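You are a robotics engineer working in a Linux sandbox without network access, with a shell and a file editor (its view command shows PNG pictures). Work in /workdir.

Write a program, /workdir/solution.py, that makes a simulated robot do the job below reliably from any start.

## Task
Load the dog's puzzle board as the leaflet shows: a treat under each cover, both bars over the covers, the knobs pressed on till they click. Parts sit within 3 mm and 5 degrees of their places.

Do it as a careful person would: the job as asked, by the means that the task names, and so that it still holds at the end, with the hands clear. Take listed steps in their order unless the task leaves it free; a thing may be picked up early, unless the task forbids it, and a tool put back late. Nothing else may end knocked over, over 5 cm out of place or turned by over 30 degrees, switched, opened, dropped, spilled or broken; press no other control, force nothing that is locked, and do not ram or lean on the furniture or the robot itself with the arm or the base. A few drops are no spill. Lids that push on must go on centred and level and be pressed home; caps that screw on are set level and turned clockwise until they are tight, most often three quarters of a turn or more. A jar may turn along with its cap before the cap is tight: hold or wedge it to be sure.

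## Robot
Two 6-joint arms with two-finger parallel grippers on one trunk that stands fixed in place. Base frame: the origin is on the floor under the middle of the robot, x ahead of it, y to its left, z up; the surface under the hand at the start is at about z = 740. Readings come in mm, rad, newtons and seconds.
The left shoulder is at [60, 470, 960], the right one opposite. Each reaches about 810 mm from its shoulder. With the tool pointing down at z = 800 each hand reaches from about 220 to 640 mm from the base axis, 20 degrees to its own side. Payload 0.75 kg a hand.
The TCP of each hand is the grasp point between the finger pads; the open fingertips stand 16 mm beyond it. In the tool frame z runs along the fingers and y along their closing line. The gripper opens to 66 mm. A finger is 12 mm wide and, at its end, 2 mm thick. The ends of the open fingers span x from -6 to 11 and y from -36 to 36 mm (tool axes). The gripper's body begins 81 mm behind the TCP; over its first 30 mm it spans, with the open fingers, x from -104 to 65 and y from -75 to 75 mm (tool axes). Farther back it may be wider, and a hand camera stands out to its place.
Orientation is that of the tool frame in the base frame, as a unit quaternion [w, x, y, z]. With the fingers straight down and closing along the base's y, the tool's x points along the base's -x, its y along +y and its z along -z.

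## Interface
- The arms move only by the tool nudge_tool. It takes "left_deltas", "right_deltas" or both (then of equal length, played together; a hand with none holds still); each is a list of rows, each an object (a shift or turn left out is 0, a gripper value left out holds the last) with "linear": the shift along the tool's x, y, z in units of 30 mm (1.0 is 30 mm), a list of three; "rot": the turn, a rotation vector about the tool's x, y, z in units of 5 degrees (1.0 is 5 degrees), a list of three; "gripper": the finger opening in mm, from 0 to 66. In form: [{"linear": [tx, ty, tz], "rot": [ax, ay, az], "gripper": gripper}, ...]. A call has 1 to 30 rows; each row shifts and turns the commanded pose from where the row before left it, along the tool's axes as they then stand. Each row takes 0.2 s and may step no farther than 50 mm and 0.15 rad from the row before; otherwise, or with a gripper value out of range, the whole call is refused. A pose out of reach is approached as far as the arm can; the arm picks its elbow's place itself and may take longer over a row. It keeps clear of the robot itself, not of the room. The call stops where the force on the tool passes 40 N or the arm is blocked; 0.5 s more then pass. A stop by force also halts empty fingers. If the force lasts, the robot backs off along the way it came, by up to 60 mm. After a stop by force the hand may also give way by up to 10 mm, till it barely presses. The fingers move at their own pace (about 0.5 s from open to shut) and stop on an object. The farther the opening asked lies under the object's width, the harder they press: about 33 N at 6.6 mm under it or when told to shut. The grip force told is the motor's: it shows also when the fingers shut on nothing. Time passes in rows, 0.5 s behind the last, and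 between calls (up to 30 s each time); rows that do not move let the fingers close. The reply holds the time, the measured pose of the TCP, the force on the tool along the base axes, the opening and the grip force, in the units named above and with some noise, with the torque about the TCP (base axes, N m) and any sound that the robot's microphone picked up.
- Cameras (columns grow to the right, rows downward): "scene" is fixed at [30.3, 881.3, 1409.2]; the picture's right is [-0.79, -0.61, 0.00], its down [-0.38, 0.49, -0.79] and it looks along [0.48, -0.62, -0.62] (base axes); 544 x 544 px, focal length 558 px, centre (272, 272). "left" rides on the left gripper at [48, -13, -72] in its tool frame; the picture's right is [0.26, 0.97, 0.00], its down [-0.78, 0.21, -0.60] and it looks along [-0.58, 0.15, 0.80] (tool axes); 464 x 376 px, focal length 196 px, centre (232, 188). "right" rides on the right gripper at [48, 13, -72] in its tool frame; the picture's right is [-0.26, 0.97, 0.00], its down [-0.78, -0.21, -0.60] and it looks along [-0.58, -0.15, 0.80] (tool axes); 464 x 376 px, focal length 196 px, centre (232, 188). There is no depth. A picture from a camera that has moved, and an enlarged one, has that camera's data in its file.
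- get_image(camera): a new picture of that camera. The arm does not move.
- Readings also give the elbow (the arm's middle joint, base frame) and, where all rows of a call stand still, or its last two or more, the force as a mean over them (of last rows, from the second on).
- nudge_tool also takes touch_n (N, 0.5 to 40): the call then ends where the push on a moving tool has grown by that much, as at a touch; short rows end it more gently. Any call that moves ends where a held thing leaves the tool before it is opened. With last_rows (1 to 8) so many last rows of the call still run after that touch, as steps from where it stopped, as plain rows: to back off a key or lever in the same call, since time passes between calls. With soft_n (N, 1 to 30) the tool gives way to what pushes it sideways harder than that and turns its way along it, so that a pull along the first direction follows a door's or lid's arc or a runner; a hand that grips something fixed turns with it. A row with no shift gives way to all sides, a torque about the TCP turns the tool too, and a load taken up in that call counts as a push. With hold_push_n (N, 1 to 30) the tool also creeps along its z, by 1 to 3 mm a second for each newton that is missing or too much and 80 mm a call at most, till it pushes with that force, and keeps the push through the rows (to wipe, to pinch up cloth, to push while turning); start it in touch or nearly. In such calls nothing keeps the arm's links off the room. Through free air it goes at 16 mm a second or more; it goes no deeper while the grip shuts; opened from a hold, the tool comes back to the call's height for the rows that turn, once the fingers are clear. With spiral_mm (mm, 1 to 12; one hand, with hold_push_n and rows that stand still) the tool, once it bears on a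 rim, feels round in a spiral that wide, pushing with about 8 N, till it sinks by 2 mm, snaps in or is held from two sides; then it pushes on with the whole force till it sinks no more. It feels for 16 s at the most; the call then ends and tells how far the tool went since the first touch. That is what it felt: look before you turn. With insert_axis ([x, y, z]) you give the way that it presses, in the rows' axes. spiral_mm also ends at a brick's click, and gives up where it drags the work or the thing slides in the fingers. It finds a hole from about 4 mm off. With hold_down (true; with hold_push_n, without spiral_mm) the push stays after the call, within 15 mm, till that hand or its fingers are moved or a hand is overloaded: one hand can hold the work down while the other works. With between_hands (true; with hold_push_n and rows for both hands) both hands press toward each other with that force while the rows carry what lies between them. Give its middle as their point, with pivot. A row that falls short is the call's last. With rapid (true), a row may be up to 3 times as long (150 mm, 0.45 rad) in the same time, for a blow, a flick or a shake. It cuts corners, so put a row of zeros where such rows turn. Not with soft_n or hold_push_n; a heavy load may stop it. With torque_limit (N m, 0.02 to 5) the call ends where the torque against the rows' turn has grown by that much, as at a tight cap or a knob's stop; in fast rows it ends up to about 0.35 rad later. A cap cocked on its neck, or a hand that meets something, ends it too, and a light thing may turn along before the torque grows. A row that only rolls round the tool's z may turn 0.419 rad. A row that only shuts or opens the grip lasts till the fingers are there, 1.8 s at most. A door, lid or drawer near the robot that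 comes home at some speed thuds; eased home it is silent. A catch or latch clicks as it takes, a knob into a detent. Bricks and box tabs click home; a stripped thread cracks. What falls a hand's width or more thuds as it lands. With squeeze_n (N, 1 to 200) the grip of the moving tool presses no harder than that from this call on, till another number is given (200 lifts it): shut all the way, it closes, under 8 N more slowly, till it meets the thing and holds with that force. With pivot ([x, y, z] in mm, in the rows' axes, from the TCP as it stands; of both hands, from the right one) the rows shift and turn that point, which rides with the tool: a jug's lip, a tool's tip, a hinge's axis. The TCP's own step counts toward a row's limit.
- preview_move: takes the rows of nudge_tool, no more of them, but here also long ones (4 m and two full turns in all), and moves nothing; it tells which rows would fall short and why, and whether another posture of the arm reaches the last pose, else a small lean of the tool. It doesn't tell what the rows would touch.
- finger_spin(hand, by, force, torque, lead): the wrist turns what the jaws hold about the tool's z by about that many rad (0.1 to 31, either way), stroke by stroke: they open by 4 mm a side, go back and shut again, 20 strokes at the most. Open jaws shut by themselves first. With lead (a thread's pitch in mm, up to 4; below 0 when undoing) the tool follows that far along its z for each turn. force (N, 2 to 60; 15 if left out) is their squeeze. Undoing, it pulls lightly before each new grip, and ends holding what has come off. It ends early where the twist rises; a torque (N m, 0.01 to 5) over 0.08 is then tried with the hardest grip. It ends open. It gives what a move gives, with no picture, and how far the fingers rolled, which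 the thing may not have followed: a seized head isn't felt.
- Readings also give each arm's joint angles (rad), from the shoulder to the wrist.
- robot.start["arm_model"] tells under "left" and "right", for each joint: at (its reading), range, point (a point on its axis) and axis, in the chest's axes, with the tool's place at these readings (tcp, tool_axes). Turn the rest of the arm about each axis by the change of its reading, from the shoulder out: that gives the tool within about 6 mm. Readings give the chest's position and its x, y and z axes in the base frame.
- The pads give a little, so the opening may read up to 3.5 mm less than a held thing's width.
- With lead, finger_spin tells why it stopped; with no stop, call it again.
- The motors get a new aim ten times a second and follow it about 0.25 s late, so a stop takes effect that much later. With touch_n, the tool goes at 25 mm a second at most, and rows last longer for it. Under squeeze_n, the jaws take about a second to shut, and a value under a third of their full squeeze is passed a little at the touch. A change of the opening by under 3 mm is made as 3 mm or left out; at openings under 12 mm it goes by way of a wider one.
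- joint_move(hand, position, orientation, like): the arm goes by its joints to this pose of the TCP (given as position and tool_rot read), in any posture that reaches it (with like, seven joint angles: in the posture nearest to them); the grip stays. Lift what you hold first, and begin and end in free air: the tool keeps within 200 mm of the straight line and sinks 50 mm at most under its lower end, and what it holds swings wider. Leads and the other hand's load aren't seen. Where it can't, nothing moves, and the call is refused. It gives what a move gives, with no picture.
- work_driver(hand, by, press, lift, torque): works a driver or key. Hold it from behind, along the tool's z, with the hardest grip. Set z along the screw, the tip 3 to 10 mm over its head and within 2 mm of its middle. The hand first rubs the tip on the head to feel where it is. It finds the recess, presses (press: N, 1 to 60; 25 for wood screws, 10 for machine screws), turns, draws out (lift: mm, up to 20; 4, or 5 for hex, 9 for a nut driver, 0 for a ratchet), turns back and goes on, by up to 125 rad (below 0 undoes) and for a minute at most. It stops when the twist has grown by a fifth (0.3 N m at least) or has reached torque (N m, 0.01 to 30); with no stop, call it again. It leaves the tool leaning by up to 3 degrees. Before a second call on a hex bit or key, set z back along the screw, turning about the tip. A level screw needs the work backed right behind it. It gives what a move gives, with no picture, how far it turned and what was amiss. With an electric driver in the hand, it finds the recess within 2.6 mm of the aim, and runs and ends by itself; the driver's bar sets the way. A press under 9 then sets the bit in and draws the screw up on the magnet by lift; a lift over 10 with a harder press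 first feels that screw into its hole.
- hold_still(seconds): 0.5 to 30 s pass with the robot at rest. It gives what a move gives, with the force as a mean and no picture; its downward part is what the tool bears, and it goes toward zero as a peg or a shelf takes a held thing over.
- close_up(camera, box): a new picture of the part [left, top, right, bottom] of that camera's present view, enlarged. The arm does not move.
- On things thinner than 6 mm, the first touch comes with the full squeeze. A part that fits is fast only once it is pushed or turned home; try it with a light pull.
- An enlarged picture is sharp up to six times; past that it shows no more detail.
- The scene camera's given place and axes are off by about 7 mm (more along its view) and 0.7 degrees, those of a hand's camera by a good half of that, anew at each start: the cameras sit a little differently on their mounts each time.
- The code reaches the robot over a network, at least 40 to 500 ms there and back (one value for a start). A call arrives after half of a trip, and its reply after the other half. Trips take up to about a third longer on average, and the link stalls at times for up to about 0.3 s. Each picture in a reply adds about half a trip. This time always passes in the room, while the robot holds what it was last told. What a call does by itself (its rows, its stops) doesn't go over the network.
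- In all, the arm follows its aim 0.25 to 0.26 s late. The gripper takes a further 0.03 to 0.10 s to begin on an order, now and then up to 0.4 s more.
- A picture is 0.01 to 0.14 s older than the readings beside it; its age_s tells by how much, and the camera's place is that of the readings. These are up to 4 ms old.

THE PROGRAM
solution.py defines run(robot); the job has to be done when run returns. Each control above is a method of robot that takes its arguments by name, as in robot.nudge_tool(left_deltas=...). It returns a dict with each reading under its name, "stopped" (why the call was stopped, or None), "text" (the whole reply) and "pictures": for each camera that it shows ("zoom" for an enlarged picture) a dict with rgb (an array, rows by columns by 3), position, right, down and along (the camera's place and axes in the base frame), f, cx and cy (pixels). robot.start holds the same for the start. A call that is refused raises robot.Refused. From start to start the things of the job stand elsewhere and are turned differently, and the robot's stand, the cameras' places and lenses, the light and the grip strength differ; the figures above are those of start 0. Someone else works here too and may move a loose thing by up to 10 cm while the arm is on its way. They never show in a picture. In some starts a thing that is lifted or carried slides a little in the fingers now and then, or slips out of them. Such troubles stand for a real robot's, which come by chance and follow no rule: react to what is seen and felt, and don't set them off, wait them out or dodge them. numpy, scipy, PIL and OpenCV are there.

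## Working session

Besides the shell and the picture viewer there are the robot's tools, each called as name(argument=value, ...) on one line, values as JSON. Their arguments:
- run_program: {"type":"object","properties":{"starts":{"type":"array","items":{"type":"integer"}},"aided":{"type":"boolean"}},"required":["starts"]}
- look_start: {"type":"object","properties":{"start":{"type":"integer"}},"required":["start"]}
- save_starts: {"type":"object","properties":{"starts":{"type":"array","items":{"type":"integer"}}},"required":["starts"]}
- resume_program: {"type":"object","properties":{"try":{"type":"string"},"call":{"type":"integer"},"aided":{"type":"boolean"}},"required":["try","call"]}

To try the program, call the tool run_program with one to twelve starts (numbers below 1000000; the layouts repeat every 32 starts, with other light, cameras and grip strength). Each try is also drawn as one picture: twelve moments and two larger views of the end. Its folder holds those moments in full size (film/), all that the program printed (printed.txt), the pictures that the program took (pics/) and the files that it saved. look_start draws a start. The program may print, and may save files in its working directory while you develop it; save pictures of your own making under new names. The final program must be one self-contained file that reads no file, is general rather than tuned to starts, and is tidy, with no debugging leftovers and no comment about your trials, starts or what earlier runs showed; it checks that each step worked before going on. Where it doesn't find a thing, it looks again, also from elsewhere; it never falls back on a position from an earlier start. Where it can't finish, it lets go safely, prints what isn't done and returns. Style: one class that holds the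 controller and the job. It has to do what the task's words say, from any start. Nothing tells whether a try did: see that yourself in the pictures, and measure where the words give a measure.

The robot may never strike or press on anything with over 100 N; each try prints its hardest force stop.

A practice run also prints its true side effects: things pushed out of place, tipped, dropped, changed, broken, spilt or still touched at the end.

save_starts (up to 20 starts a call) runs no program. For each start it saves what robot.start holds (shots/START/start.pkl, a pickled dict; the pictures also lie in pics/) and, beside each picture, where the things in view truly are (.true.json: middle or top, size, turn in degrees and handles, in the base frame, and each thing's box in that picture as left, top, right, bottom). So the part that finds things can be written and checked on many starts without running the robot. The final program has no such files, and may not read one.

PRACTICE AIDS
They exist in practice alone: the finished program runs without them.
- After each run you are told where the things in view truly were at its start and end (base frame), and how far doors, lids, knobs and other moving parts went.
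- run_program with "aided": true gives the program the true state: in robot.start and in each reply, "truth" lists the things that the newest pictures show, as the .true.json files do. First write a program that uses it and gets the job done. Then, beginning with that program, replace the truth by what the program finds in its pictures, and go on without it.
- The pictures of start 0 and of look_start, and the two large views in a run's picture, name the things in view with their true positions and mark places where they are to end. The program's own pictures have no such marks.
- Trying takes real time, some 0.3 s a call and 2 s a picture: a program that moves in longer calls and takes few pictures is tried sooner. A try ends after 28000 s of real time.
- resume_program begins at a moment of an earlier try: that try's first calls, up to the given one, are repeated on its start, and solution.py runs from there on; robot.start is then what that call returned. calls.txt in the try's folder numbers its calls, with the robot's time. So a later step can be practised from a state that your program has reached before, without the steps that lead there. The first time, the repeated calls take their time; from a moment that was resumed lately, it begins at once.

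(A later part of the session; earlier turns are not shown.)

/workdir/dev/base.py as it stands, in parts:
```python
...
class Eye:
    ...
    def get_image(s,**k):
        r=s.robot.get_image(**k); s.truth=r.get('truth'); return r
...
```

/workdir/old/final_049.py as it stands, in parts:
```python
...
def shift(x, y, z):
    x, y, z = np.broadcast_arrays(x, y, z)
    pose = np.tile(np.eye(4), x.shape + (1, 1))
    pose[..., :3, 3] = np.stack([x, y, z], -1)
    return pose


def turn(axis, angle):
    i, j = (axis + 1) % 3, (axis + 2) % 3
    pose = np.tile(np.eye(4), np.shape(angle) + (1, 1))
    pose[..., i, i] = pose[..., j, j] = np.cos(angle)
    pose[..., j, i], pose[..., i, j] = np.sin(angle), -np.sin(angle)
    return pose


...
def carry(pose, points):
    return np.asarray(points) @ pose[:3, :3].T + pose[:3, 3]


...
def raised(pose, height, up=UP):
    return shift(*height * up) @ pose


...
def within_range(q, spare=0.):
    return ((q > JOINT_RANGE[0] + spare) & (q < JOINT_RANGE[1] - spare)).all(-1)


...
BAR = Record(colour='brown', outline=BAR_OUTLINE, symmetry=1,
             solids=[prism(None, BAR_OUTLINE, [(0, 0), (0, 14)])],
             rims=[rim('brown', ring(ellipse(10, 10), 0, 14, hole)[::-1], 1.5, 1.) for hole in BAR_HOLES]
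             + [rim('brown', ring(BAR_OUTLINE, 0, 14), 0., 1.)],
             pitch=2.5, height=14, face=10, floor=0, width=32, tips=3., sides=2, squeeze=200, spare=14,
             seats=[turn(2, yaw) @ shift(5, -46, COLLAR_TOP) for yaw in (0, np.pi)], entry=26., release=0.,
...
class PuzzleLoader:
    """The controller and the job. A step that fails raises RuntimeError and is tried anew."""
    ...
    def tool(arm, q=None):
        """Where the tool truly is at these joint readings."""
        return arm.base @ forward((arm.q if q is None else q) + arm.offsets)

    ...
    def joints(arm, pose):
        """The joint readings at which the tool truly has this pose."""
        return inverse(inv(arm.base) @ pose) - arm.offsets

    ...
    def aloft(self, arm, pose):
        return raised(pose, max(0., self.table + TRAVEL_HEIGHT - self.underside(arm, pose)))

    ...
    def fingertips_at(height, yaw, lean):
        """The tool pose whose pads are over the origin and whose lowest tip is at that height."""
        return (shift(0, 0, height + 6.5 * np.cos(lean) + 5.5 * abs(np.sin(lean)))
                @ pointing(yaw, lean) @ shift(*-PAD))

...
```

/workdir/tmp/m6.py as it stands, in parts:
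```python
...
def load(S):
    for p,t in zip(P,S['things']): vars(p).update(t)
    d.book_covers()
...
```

View /workdir/tmp/t112.png

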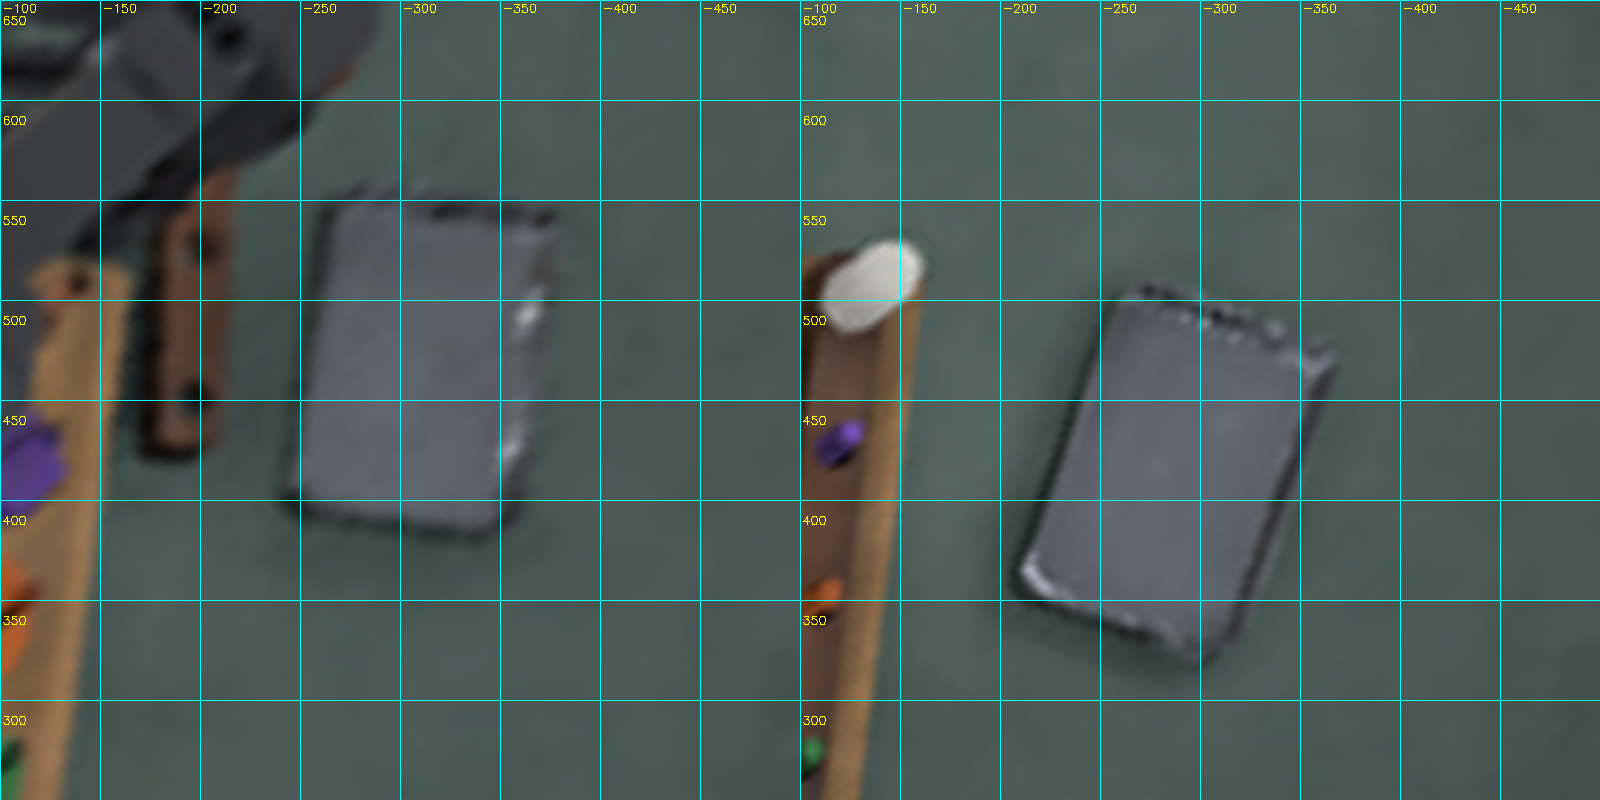

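View /workdir/tmp/all.png

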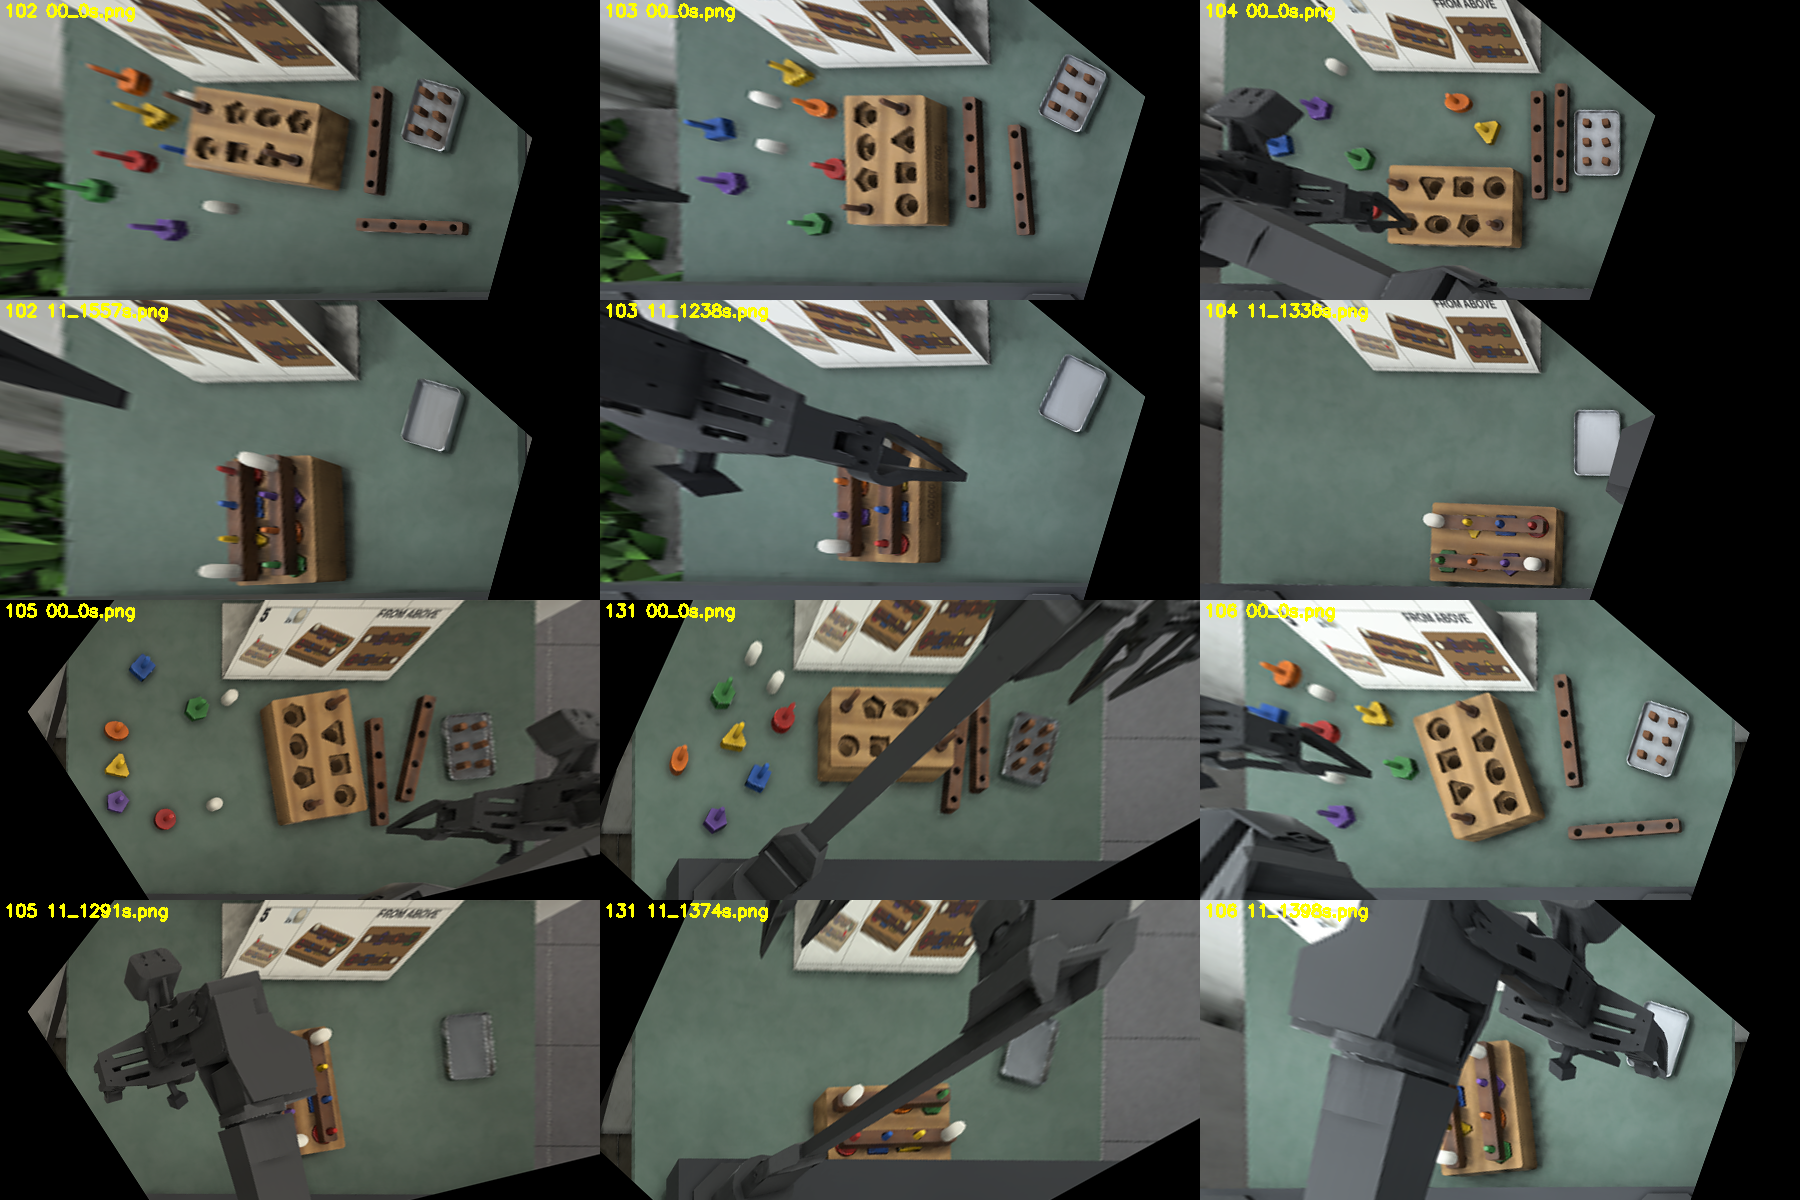

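View /workdir/tmp/all2.png

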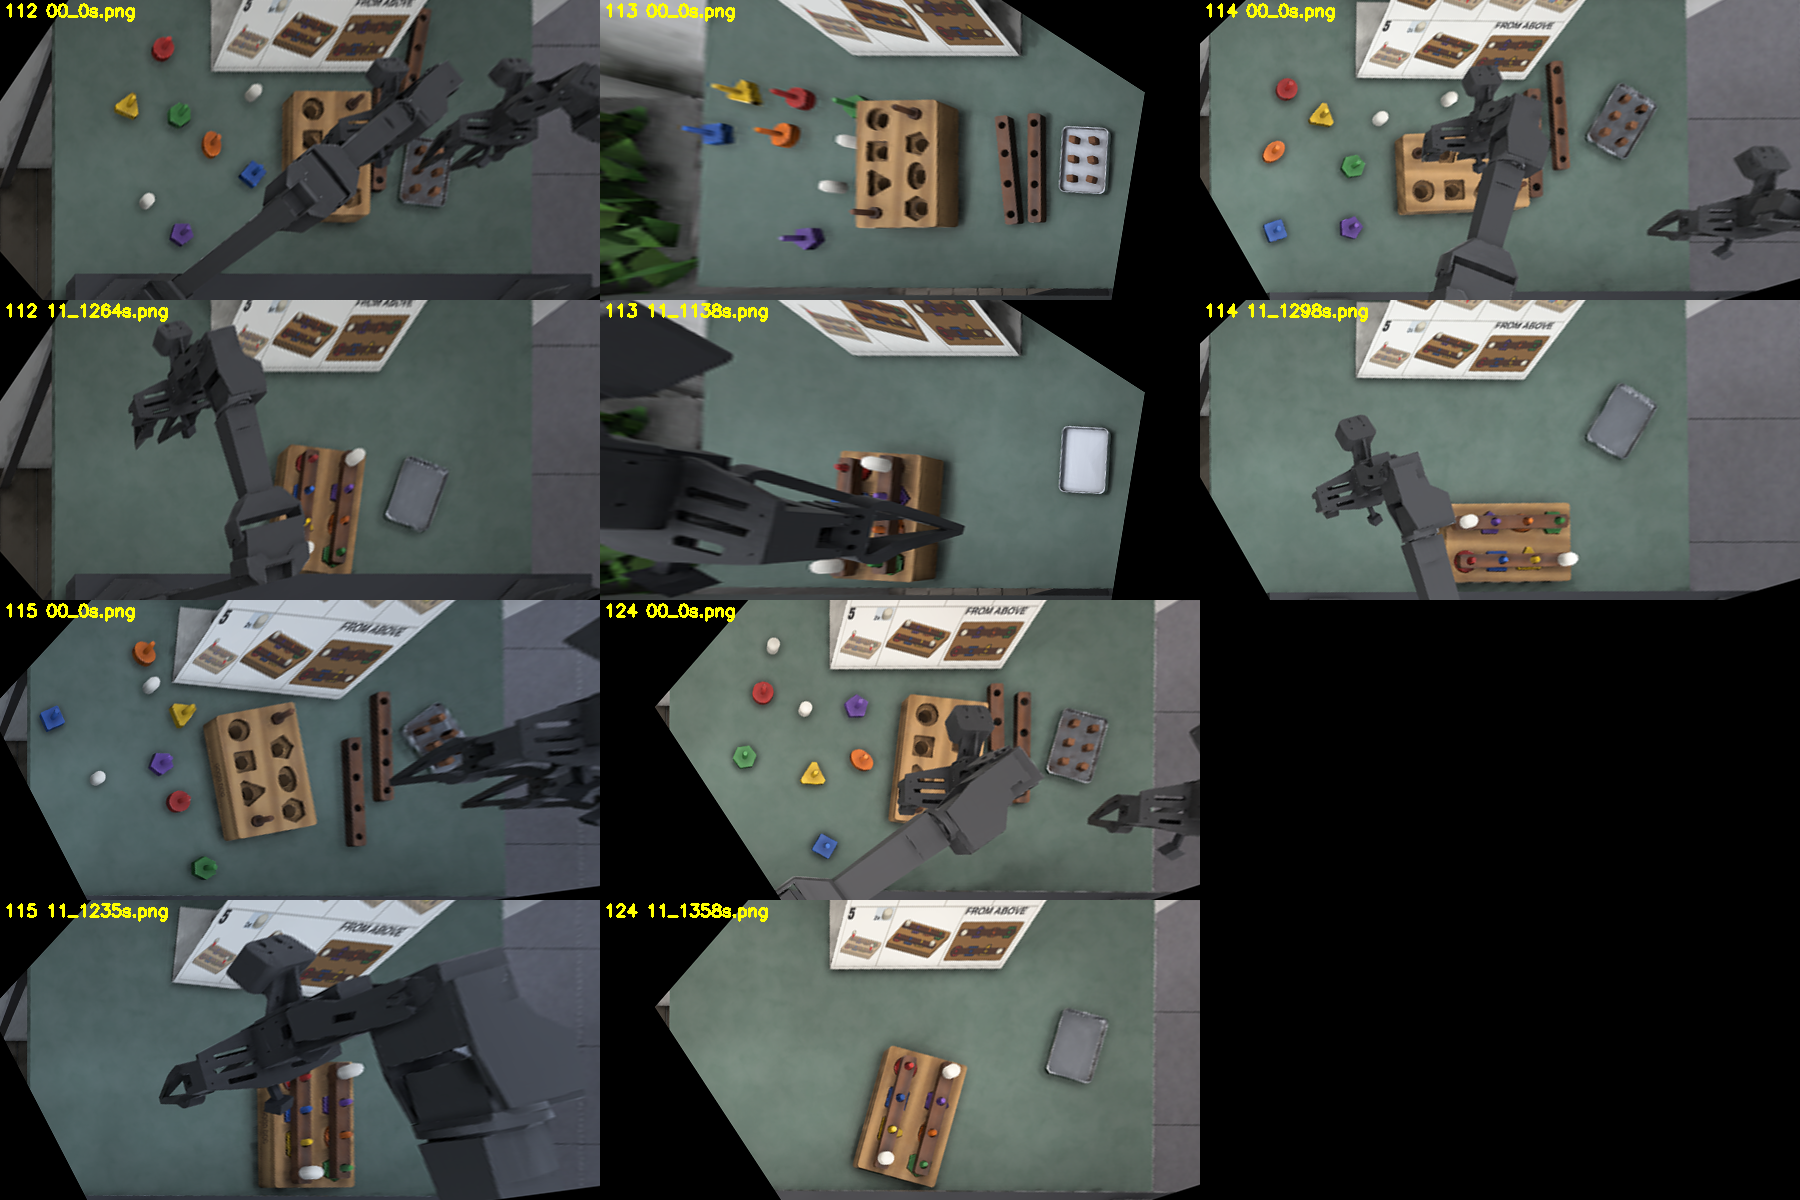

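```bash
cd /workdir && python3 - <<'E'
import cv2,glob,json,numpy as np
r='runs/050_start112'
G=[int(l.split()[0]) for l in open(r+'/calls.txt') if 'get_image' in l]
fs=sorted((f for f in glob.glob(r+'/pics/*.png') if '/000_' not in f),key=lambda f:int(f.split('/')[-1].split('_')[0]))
F=dict(zip(G[::-1],fs[::-1]))
out=[]
for n in (506,512,521,524,526,538,560,562,564,567,575,600):
    f=F[n]; c=json.load(open(f[:-4]+'.json')); im=cv2.imread(f)
    R=np.array([c['right'],c['down'],c['along']]); p=np.array(c['position'])
    X,Y=np.meshgrid(np.arange(850,200,-1.5),np.arange(-50,-650,-1.5),indexing='ij')
    P=(np.stack([X,Y,0*X+750],-1)-p)@R.T
    z=np.where(P[...,2]>1,P[...,2],np.nan)
    u=np.nan_to_num(c['f']*P[...,0]/z+c['cx'],nan=-9); v=np.nan_to_num(c['f']*P[...,1]/z+c['cy'],nan=-9)
    o=cv2.remap(im,u.astype('f4'),v.astype('f4'),cv2.INTER_LINEAR)
    for (x,y,a),col in (((468,-303,-8),(0,255,255)),((413,-280,-20),(255,0,255))):
        k=(np.array([80+55j,80-55j,-80-55j,-80+55j])*np.exp(1j*np.radians(a))+x+1j*y)
        cv2.polylines(o,[np.int32(np.c_[(-50-k.imag)/1.5,(850-k.real)/1.5])],True,col,1)
    cv2.putText(o,f'{n} cam {np.round(p).astype(int)}',(4,16),0,.5,(0,255,255),2); out.append(o)
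cv2.imwrite('tmp/h112.png',np.vstack([np.hstack(out[k:k+4]) for k in range(0,12,4)]))
for n in (540,543,545,550):
    c=json.load(open(F[n][:-4]+'.json')); print(n,c)
E
sed -n 548,560p runs/050_start112/calls.txt
```

```text
540 {'position': [362.6, -112.3, 1026.9], 'right': [-0.9934, 0.1076, 0.0407], 'down': [0.1134, 0.8548, 0.5064], 'along': [0.0197, 0.5076, -0.8613], 'f': 195.7, 'cx': 232.0, 'cy': 188.0, 'age_s': 0.045}
543 {'position': [650.9, -244.0, 830.5], 'right': [0.3592, 0.9169, 0.174], 'down': [0.0318, -0.1984, 0.9796], 'along': [0.9327, -0.3463, -0.1004], 'f': 195.7, 'cx': 232.0, 'cy': 188.0, 'age_s': 0.04}
545 {'position': [655.2, -245.1, 789.6], 'right': [0.3532, 0.9169, 0.186], 'down': [0.014, -0.204, 0.9789], 'along': [0.9354, -0.343, -0.085], 'f': 195.7, 'cx': 232.0, 'cy': 188.0, 'age_s': 0.029}
550 {'position': [656.8, -247.9, 815.3], 'right': [0.3664, 0.9071, 0.2075], 'down': [0.0019, -0.2238, 0.9746], 'along': [0.9305, -0.3567, -0.0837], 'f': 195.7, 'cx': 232.0, 'cy': 188.0, 'age_s': 0.03}
548 975.8 s nudge_tool
549 978.0 s nudge_tool
550 978.0 s get_image
551 984.9 s nudge_tool
552 988.1 s nudge_tool
553 989.4 s nudge_tool
554 990.8 s nudge_tool
555 991.6 s nudge_tool
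556 993.4 s nudge_tool
557 995.6 s nudge_tool
558 999.7 s nudge_tool
559 1001.1 s nudge_tool
560 1001.2 s get_image
```

View /workdir/tmp/h112.png

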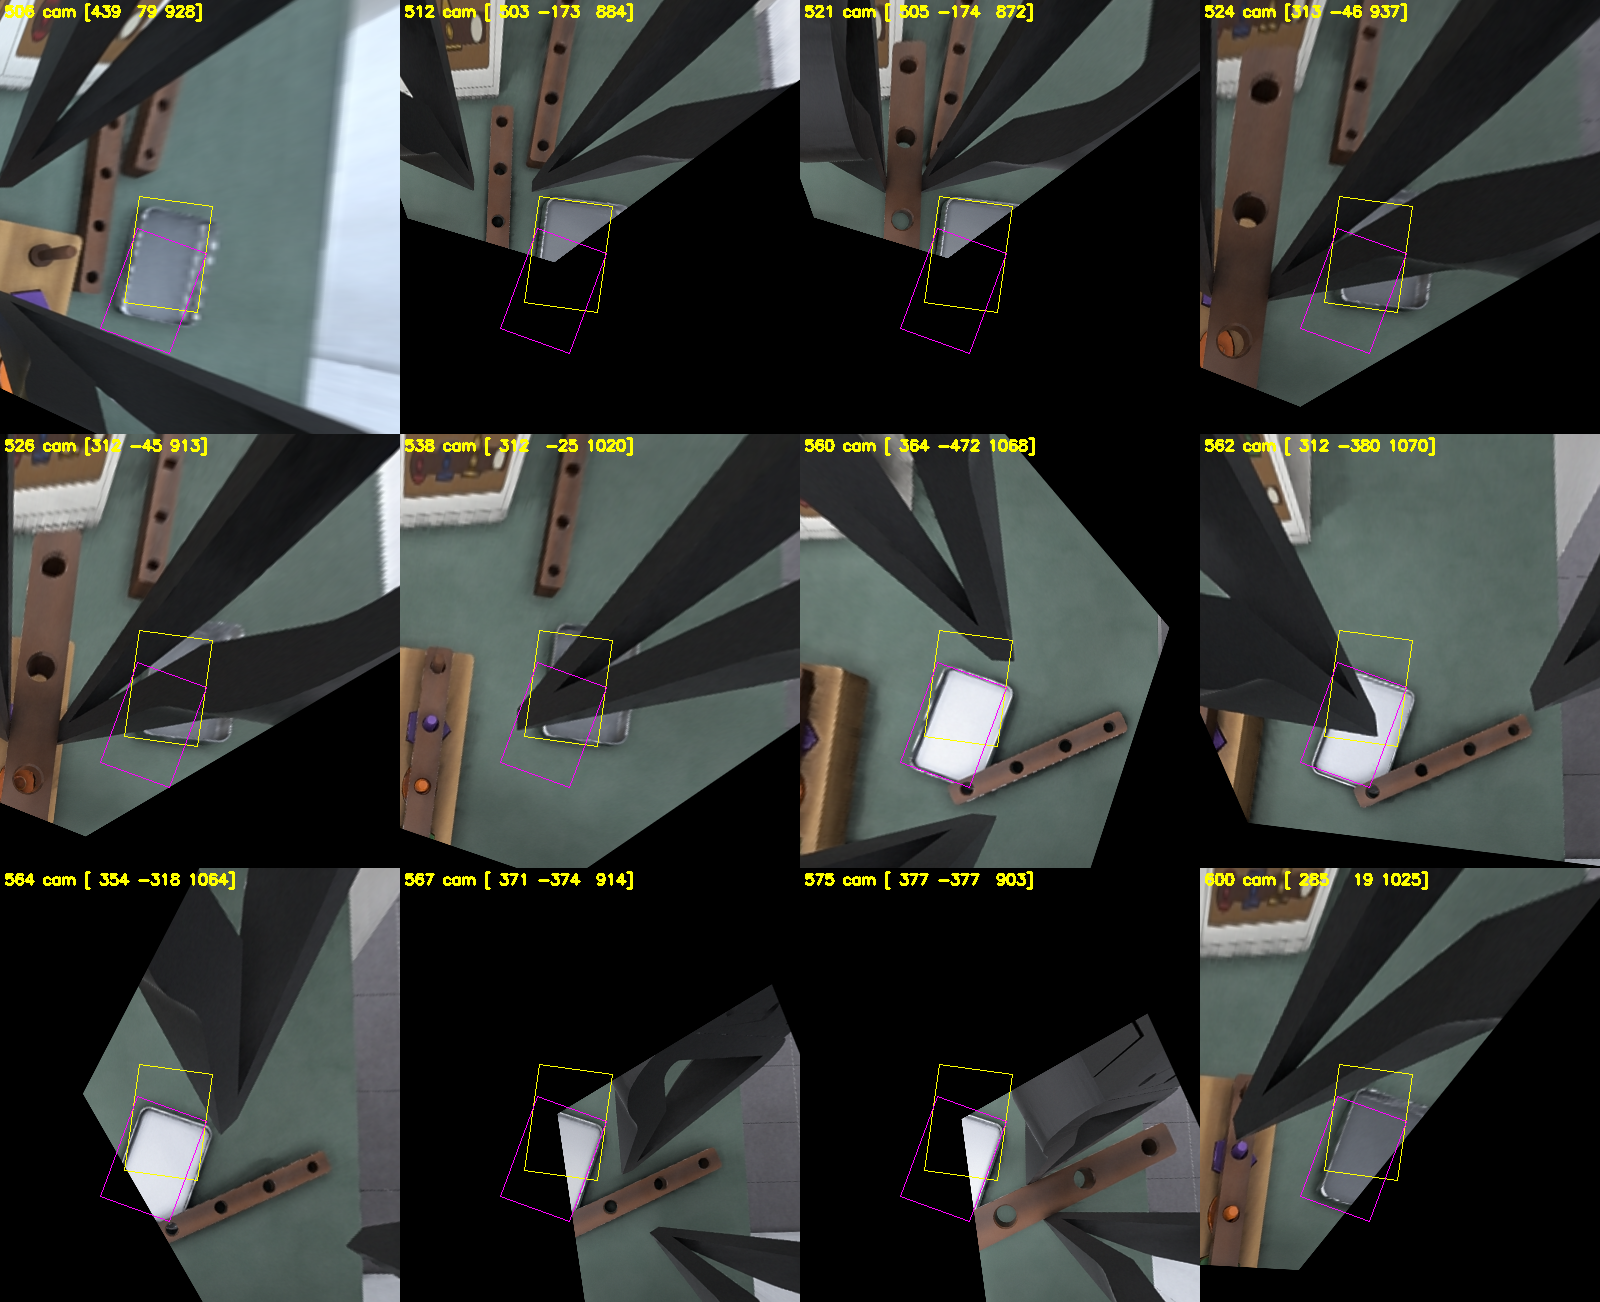

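```bash
cd /workdir && cmp solution.py old/final_049.py && cat > solution.py <<'E'
import numpy as np
from scipy.spatial.transform import Rotation
def run(robot):
    def shot(tag, r):
        c = robot.get_image(camera='scene')['pictures']['scene']
        P = (np.array([500, -300, 760.]) - c['position']) @ np.array([c['right'], c['down'], c['along']]).T
        u, v = c['f'] * P[0] / P[2] + c['cx'], c['f'] * P[1] / P[2] + c['cy']
        robot.close_up(camera='scene', box=[int(u - 70), int(v - 70), int(u + 70), int(v + 70)])
        print(tag, r['right_position'], r['right_tool_rot'], r['right_wrist_force'], r['stopped'])
    r = robot.hold_still(seconds=.5)
    shot('above', r)
    w, x, y, z = r['right_tool_rot']
    R = Rotation.from_quat([x, y, z, w]).as_matrix()
    for dz in (-42, -12, -10, 50):
        r = robot.nudge_tool(right_deltas=[{'linear': list(R.T @ [0, 0, dz / 4] / 30)}] * 4)
        shot(dz, r)
E
sed -n 183,226p old/final_049.py
```

```text
# The gripper: a finger's sections as (z, least x, greatest x, thickness), then boxes behind them

FINGER = [(17.5, -3, 8, 2), (-25, -12, 17, 19), (-42, -19, 23, 31), (-66, -21, 21, 27)]
GRIPPER_BOXES = [((-28, 28), (-75, 75), (-111, -78)), ((42, 66), (-24, 24), (-92, -69)),
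                 ((-104, -25), (-25, 25), (-150, -95))]
PAD = np.array([2.5, 0., 11.])


def finger_section(section, gap, side):
    z, low, high, thickness = section
    return np.array([[x, side * (gap / 2 + y), z]
                     for x, y in ((low, 0), (high, 0), (high, thickness), (low, thickness))])


def gripper_points(gap):
    levels = [np.array([np.interp(-z, [-s[0] for s in FINGER], column) for column in zip(*FINGER)])
              for z in np.arange(FINGER[0][0], FINGER[-1][0], -7.)]
    points = [dotted(finger_section(level, gap, side), 6)[0] for level in levels for side in (-1, 1)]
    for box in GRIPPER_BOXES:
        axes = [np.linspace(low, high, int((high - low) / 14) + 2) for low, high in box]
        points.append(np.stack(np.meshgrid(*axes), -1).reshape(-1, 3))
    return np.vstack(points)


def way_out(tool):
    """Open fingers leave a part straight up, but along their length where one is above the other."""
    return UP if abs(tool[2, 1]) < .2 else -tool[:3, 2]


def gripper_body(kind):
    """What has to stay clear of things as this kind of part is let go: all but the fingertips."""
    points = gripper_points(kind.width + kind.spare)
    return points[points[:, 2] < -15]


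# The puzzle

TINTS = {'table': (-.17, -.07), 'white': (0, 0), 'wood': (.25, -.38), 'brown': (.33, -.25),
         'red': (.98, -.04), 'blue': (-.5, .58), 'yellow': (.2, -1.19), 'green': (-.62, -.54),
         'orange': (.66, -.72), 'purple': (.27, .66)}
GLARE = {'brown': (.17, -.08), 'red': (.6, -.03), 'yellow': (.04, -.65), 'green': (-.44, -.37),
         'orange': (.47, -.35)}
BOARD_TOP, RECESS_FLOOR, WELL_FLOOR, COLLAR_TOP, POST_TOP = 39., 30., 8., 44., 70.
```

resume_program(try="050_start112", call=542)

```text
start 112: the program ran to its end; ended at 978 s after 15 calls; force stops 0; side effects: none; picture: runs/053_start112/film.png
truly, at the start (base frame, mm): puzzle board middle [496.0, -42.0, 775.0], turned 180.0 degrees; dog treat middle [424.0, -272.0, 752.0], turned -91.0 degrees; dog treat middle [417.0, -320.0, 752.0], turned -110.0 degrees; dog treat middle [471.0, -279.0, 752.0], turned -94.0 degrees; dog treat middle [464.0, -327.0, 752.0], turned -83.0 degrees; dog treat middle [519.0, -286.0, 752.0], turned -103.0 degrees; round cover middle [775.0, 353.0, 759.0], turned -172.0 degrees; square cover middle [463.0, 129.0, 759.0], turned -40.0 degrees; triangle cover middle [637.0, 438.0, 759.0], turned -112.0 degrees; hexagon cover middle [609.0, 312.0, 759.0], turned 63.0 degrees; oval cover middle [537.0, 232.0, 759.0], turned 10.0 degrees; pentagon cover middle [313.0, 309.0, 759.0], turned 20.0 degrees; lock bar middle [556.0, -189.0, 747.0], turned -3.0 degrees; lock bar middle [738.0, -272.0, 747.0], turned 170.0 degrees; lock knob middle [664.0, 129.0, 753.0], turned 168.0 degrees; lock knob middle [395.0, 393.0, 753.0], turned -125.0 degrees
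truly, at the end (base frame, mm): puzzle board middle [357.0, -15.0, 775.0], turned 173.0 degrees; round cover middle [467.0, 18.0, 789.0], turned -141.0 degrees; square cover middle [393.0, 26.0, 789.0], turned -97.0 degrees; triangle cover middle [316.0, 31.0, 789.0], turned 173.0 degrees; hexagon cover middle [245.0, -47.0, 789.0], turned -7.0 degrees; oval cover middle [322.0, -56.0, 789.0], turned -7.0 degrees; pentagon cover middle [399.0, -68.0, 789.0], turned -115.0 degrees; lock bar middle [355.0, -62.0, 790.0], turned -7.0 degrees; lock bar middle [738.0, -272.0, 747.0], turned 170.0 degrees; lock knob middle [664.0, 129.0, 753.0], turned 168.0 degrees; lock knob middle [395.0, 393.0, 753.0], turned -125.0 degrees; treat tray middle [468.0, -303.0, 746.0], turned -98.0 degrees; leaflet middle [819.0, 20.0, 873.0], turned -90.0 degrees
above [732.4, -273.8, 818.5] [0.406, 0.088, 0.908, -0.049] [-1.1, 0.6, 1.3] None
-42 [730.2, -274.9, 773.4] [0.402, 0.085, 0.91, -0.051] [-7.1, -2.3, 2.1] None
-12 [731.0, -275.2, 761.9] [0.402, 0.085, 0.91, -0.051] [-7.1, -3.0, 2.3] None
-10 [733.0, -274.5, 757.5] [0.406, 0.086, 0.908, -0.051] [-10.9, -3.1, 6.9] None
50 [727.7, -276.9, 776.4] [0.393, 0.082, 0.914, -0.056] [5.9, 2.4, -3.3] None
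```

```bash
cd /workdir && cp solution.py dev/probe112.py && cp old/final_049.py solution.py && cmp solution.py old/final_049.py && echo restored && ls -t runs | head -3
```

```text
restored
053_start112
050_start106
050_start114
```

```bash
cd /workdir && ls runs/053_start112/pics | tail -24 && python3 - <<'E'
import cv2,glob,numpy as np
fs=sorted(glob.glob('runs/053_start112/pics/*zoom*.png'))
ims=[cv2.resize(cv2.imread(f),(380,380)) for f in fs]
cv2.imwrite('tmp/p.png',np.hstack(ims))
E
sed -n 586,700p solution.py
```

```text
597_scene.json
597_scene.png
598_zoom.json
598_zoom.png
600_scene.json
600_scene.png
601_zoom.json
601_zoom.png
603_scene.json
603_scene.png
604_zoom.json
604_zoom.png
606_scene.json
606_scene.png
607_zoom.json
607_zoom.png
609_scene.json
609_scene.png
610_zoom.json
610_zoom.png
        pose = forward(q)
        load = norm(pose[:2, 3] - HAND * pose[:2, 2]) / 500
        return (arm.way * FRICTION + [0, -.026, -.005, 0, 0, 0] + arm.bias) * [1, load, 1, 1, 1, 1]

    def anchor(self, arm):
        """Gives the arm an absolute command where it stands, so that relative rows can follow."""
        arm.way, arm.bias = np.zeros(6), np.zeros(6)
        aim = arm.q + self.lead(arm, arm.q)
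        pose = arm.shoulder @ forward(aim)
        x, y, z, w = Rotation.from_matrix(pose[:3, :3]).as_quat()
        self.call('joint_move', hand=arm.hand, position=pose[:3, 3].tolist(), orientation=[w, x, y, z],
                  like=np.insert(aim * arm.signs, 2, 0).tolist())
        arm.aim = aim

    def nudge(self, arm, rows, **options):
        """Plays these rows. A stop leaves the command unknown, so the arm is then anchored."""
        stop = self.call('nudge_tool', **{arm.hand + '_deltas': rows}, **options)['stopped']
        slipped = stop and arm.held and 'left the tool' in stop
        if slipped:
            self.forget(self.release(arm))
        if stop or 'hold_push_n' in options:
            self.anchor(arm)
        if slipped:
            raise RuntimeError(f'a part has slipped out of the {arm.hand} hand')
        return stop

    def send(self, arm, aims):
        """Plays these joint commands as rows."""
        rows = []
        for aim in aims:
            whole = to_twist(inv(forward(arm.aim)) @ forward(aim))
            count = 1 + int(max(norm(whole[:3]) / 42, norm(whole[3:]) / .13))
            poses = forward(np.linspace(arm.aim, aim, count + 1))
            for step in map(to_twist, inv(poses[:-1]) @ poses[1:]):
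                rows.append({'linear': (step[:3] / 30).tolist(), 'rot': (step[3:] / DEGREE / 5).tolist()})
            arm.aim = aim
        arm.parked = False
        for first in range(0, len(rows), 30):
            if stop := self.nudge(arm, rows[first:first + 30]):
                raise RuntimeError(f'the {arm.hand} arm was stopped: {stop}')

    def push(self, arm, force, slant=0., **options):
        """Bears down with this force, slanted towards the shoulder against the joints' friction."""
        tool = self.tool(arm)
        way = slant * unit((arm.shoulder - tool)[:3, 3] * [1, 1, 0]) - UP
        self.nudge(arm, [{}] * 12, hold_push_n=force, insert_axis=(unit(way) @ tool[:3, :3]).tolist(), **options)

    def glide(self, arm, goals, pace=25.):
        """Moves through these poses by at most pace a row, keeping to the heights between them."""
        if not within_range(self.joints(arm, goals[-1]), -.1):
            raise RuntimeError(f'the {arm.hand} arm cannot reach there')
        aims, q = [], arm.q
        for goal in goals:
            start, end = self.tool(arm, q), self.joints(arm, goal)
            count = 1 + int(max(norm(goal[:3, 3] - start[:3, 3]) / pace, abs(end - q).max() / .11))
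            poses = self.tool(arm, np.linspace(q, end, count + 1)[1:])
            line = np.linspace(start[:3, 3], goal[:3, 3], count + 1)[1:]
            axes = slice(0, 3) if apart(start, goal) < 60 and abs(end - q)[3:].max() < .5 else slice(2, 3)
            poses[:, axes, 3] = line[:, axes]
            for step in self.joints(arm, poses):
                arm.way = np.where(abs(step - q) > 4e-4, np.sign(step - q), arm.way)
                q = step
                aims.append(q + self.lead(arm, q))
            aims.append(aims[-1])
        self.send(arm, aims)

    def trim(self, arm, goal, point, pace=4.):
        """Makes a small move of a point of the tool, by as few of the stickier joints as will do."""
        slopes, now = jacobian(arm.q + arm.offsets, point), self.tool(arm)
        error = np.r_[carry(goal, point) - carry(now, point), to_twist(goal @ inv(now))[3:]]
        slack = np.array([.15, .15, 1.2, .7 * DEGREE, .7 * DEGREE, .2 * DEGREE])
        for free in ([3, 4, 5], [0, 3, 4, 5], [1, 3, 4, 5], [0, 1, 3, 4, 5], [0, 2, 3, 4, 5], range(6)):
            move = np.zeros(6)
            move[free] = np.linalg.lstsq(slopes[:, free] / slack[:, None], error / slack, rcond=None)[0]
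            if (abs(slopes @ move - error) < slack).all():
                break
        way = np.where(abs(move) > 8e-4, np.sign(move), arm.way)
        before = self.lead(arm, arm.q)
        arm.way = way
        start = arm.aim + .85 * (self.lead(arm, arm.q) - before)
        count = 1 + int(norm(error[:3]) / pace)
        self.send(arm, [start + move * min(k / count, 1) for k in range(1, count + 2)])

    def settle(self, arm, goal, point=PAD, within=.7):
        """Trims until the point is that near its goal sideways, and the tool is set right."""
        for _ in range(7):
            now = self.tool(arm)
            miss, twist = carry(goal, point) - carry(now, point), to_twist(goal @ inv(now))[3:] / DEGREE
            if (norm(miss[:2]) < within and abs(miss[2]) < 2.5
                    and norm(twist[:2]) < 1.3 and abs(twist[2]) < .7 * within):
                return
            self.trim(arm, raised(goal, -miss[2] * (abs(miss[2]) < 2.5)), point)

    def descend(self, arm, goal, point, guided=0., up=UP):
        """Lowers a point of the tool to its goal; gives up where it is held up.

        Over the last guided mm, the part is left to find its own way sideways.
        """
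        lag = 0.
        while lag < (5 if arm.force @ up > 6 else 13):
            now = self.tool(arm)
            height = (carry(now, point) - carry(goal, point)) @ up
            if height < 1.25:
                return True
            step = height / np.ceil(height / 11)
            self.trim(arm, raised(goal, height - step, up) if height > guided else raised(now, -step, up), point)
            lag += step - (carry(now, point) - carry(self.tool(arm), point)) @ up
        return False

    def relax(self, arm):
        """Takes all push out of the command, so that the tool stays put when it lets go."""
        arm.way = np.zeros(6)
        self.send(arm, [arm.q + self.lead(arm, arm.q)])

    def rise(self, arm, height, up=UP):
```

View /workdir/tmp/p.png

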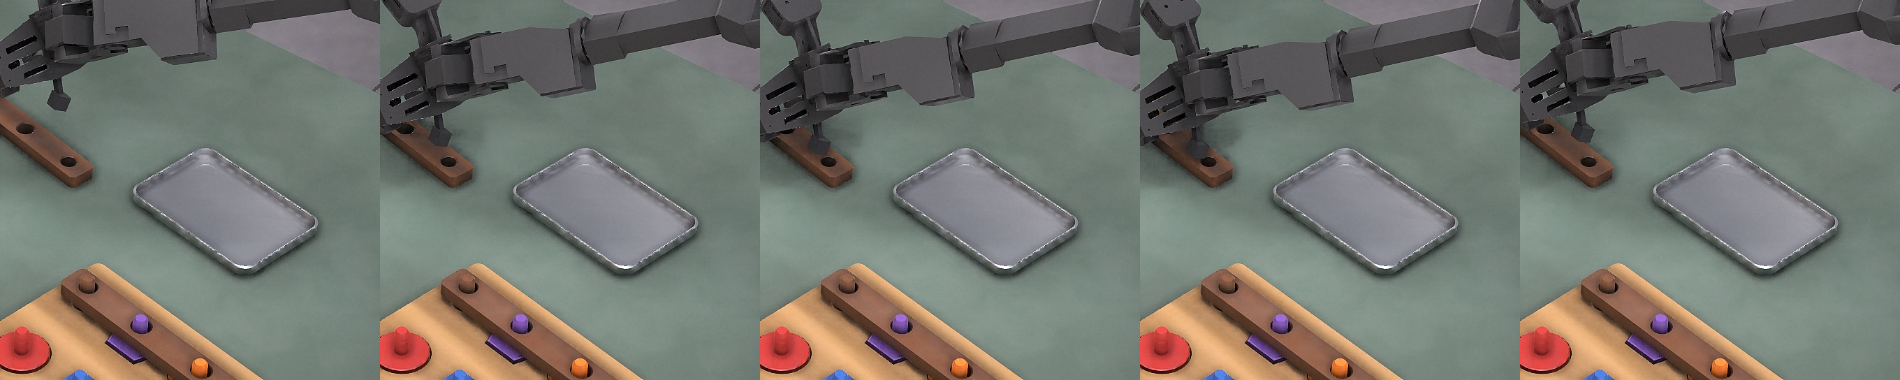

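```bash
cd /workdir && stat -c '%y %n' old/final_049.py runs/048*/film.png runs/049*/film.png runs/050*/film.png runs/049*/solution.py runs/050*/solution.py runs/049*/pics/000_scene.png runs/050*/pics/000_scene.png | cut -c12-19,36- | sort; nproc; cat > dev/swing112.py <<'E'
import pickle,numpy as np,sys
sys.path.insert(0,'.')
from solution import *
class Rb: start=pickle.load(open('shots/112/start.pkl','rb'))
L=PuzzleLoader(Rb); arm=L.arms[1]
part=[p for p in L.parts if p.kind is BAR][0]
bar=shift(738,-272,740)@turn(2,np.radians(-10))
for lean in (45,50,55):
  grasp=L.fingertips_at(BAR.tips,0.,np.radians(lean))
  arm.held=part; arm.hold=inv(grasp); arm.gap=32
  now=raised(bar@grasp,50)
  print('lean',lean,'tool',now[:3,3].round(),now[:3,2].round(2))
  for yaw in (-68,112):
    goal=raised(shift(365,-400,740)@turn(2,np.radians(yaw))@grasp,15)
    a,b=L.aloft(arm,now),L.aloft(arm,goal)
    q0,q1=L.joints(arm,a),L.joints(arm,b)
    count=1+int(max(norm(a[:3,3]-b[:3,3])/25,abs(q1-q0).max()/.11))
    poses=L.tool(arm,np.linspace(q0,q1,count+1)); poses[:,2,3]=np.linspace(a[2,3],b[2,3],count+1)
    print(' yaw',yaw,'ok',within_range(q1),'rows',count,q0.round(2),q1.round(2))
    pts=carry(arm.hold,BAR.solids[0].points)
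    low=[carry(p,pts)[carry(p,pts)[:,2].argmin()].round().astype(int).tolist() for p in poses[::3]]
    print('   ',low)
E
python3 dev/swing112.py
```

```text
00:00:00 runs/048_start97/film.png
00:00:00 runs/048_start99/film.png
00:00:00 runs/049_start102/film.png
00:00:00 runs/049_start102/pics/000_scene.png
00:00:00 runs/049_start103/film.png
00:00:00 runs/049_start103/pics/000_scene.png
00:00:00 runs/049_start104/film.png
00:00:00 runs/049_start104/pics/000_scene.png
00:00:00 runs/049_start105/film.png
00:00:00 runs/049_start105/pics/000_scene.png
00:00:00 runs/049_start131/film.png
00:00:00 runs/049_start131/pics/000_scene.png
00:00:00 runs/050_start106/film.png
00:00:00 runs/050_start106/pics/000_scene.png
00:00:00 runs/050_start112/film.png
00:00:00 runs/050_start112/pics/000_scene.png
00:00:00 runs/050_start113/film.png
00:00:00 runs/050_start113/pics/000_scene.png
00:00:00 runs/050_start114/film.png
00:00:00 runs/050_start114/pics/000_scene.png
00:00:00 runs/050_start115/film.png
00:00:00 runs/050_start115/pics/000_scene.png
00:00:00 runs/050_start124/film.png
00:00:00 runs/050_start124/pics/000_scene.png
05:02:46 old/final_049.py
05:03:33 runs/049_start104/solution.py
05:03:34 runs/049_start102/solution.py
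05:03:34 runs/049_start105/solution.py
05:03:34 runs/049_start131/solution.py
05:03:45 runs/049_start103/solution.py
05:32:23 runs/050_start106/solution.py
05:32:23 runs/050_start114/solution.py
05:32:23 runs/050_start124/solution.py
05:32:24 runs/050_start112/solution.py
05:32:36 runs/050_start113/solution.py
05:32:37 runs/050_start115/solution.py
2
lean 45 tool [ 732. -271.  811.] [ 0.7  -0.12 -0.71]
 yaw -68 ok True rows 16 [ 0.4   1.01  0.79 -0.61  0.73  0.9 ] [ 0.69  0.27  2.2  -0.84  1.14  2.43]
    [[873, -284, 836], [797, -329, 820], [712, -362, 811], [636, -388, 810], [545, -442, 817], [455, -501, 830]]
 yaw 112 ok True rows 32 [ 0.4   1.01  0.79 -0.61  0.73  0.9 ] [-0.18  0.37  2.03  0.67  1.31 -2.51]
    [[873, -284, 836], [845, -306, 812], [804, -325, 788], [752, -336, 767], [692, -341, 752], [626, -338, 745], [577, -341, 746], [512, -324, 755], [454, -307, 773], [401, -291, 796], [356, -278, 820]]
lean 50 tool [ 731. -271.  810.] [ 0.75 -0.13 -0.64]
 yaw -68 ok True rows 16 [ 0.41  0.98  0.91 -0.8   0.63  1.09] [ 0.73  0.32  2.19 -0.89  1.2   2.5 ]
    [[873, -284, 836], [795, -330, 819], [709, -364, 809], [633, -390, 808], [542, -443, 815], [454, -501, 830]]
 yaw 112 ok True rows 34 [ 0.41  0.98  0.91 -0.8   0.63  1.09] [-0.21  0.42  2.01  0.7   1.37 -2.55]
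    [[873, -284, 836], [845, -316, 812], [807, -347, 787], [756, -366, 763], [697, -377, 745], [630, -376, 734], [580, -380, 732], [516, -360, 737], [460, -336, 752], [410, -312, 774], [370, -292, 800], [338, -275, 828]]
lean 55 tool [ 731. -271.  810.] [ 0.81 -0.14 -0.57]
 yaw -68 ok True rows 16 [ 0.42  0.96  1.   -1.03  0.57  1.32] [ 0.76  0.37  2.18 -0.93  1.26  2.56]
    [[873, -284, 836], [795, -332, 819], [710, -366, 809], [617, -410, 808], [543, -446, 815], [454, -502, 830]]
 yaw 112 ok True rows 36 [ 0.42  0.96  1.   -1.03  0.57  1.32] [-0.24  0.47  1.98  0.74  1.43 -2.59]
    [[873, -284, 836], [847, -328, 813], [810, -369, 787], [761, -399, 762], [700, -416, 741], [634, -421, 726], [564, -412, 720], [516, -405, 721], [457, -375, 732], [410, -343, 752], [372, -312, 778], [347, -289, 808], [304, -279, 836]]
```

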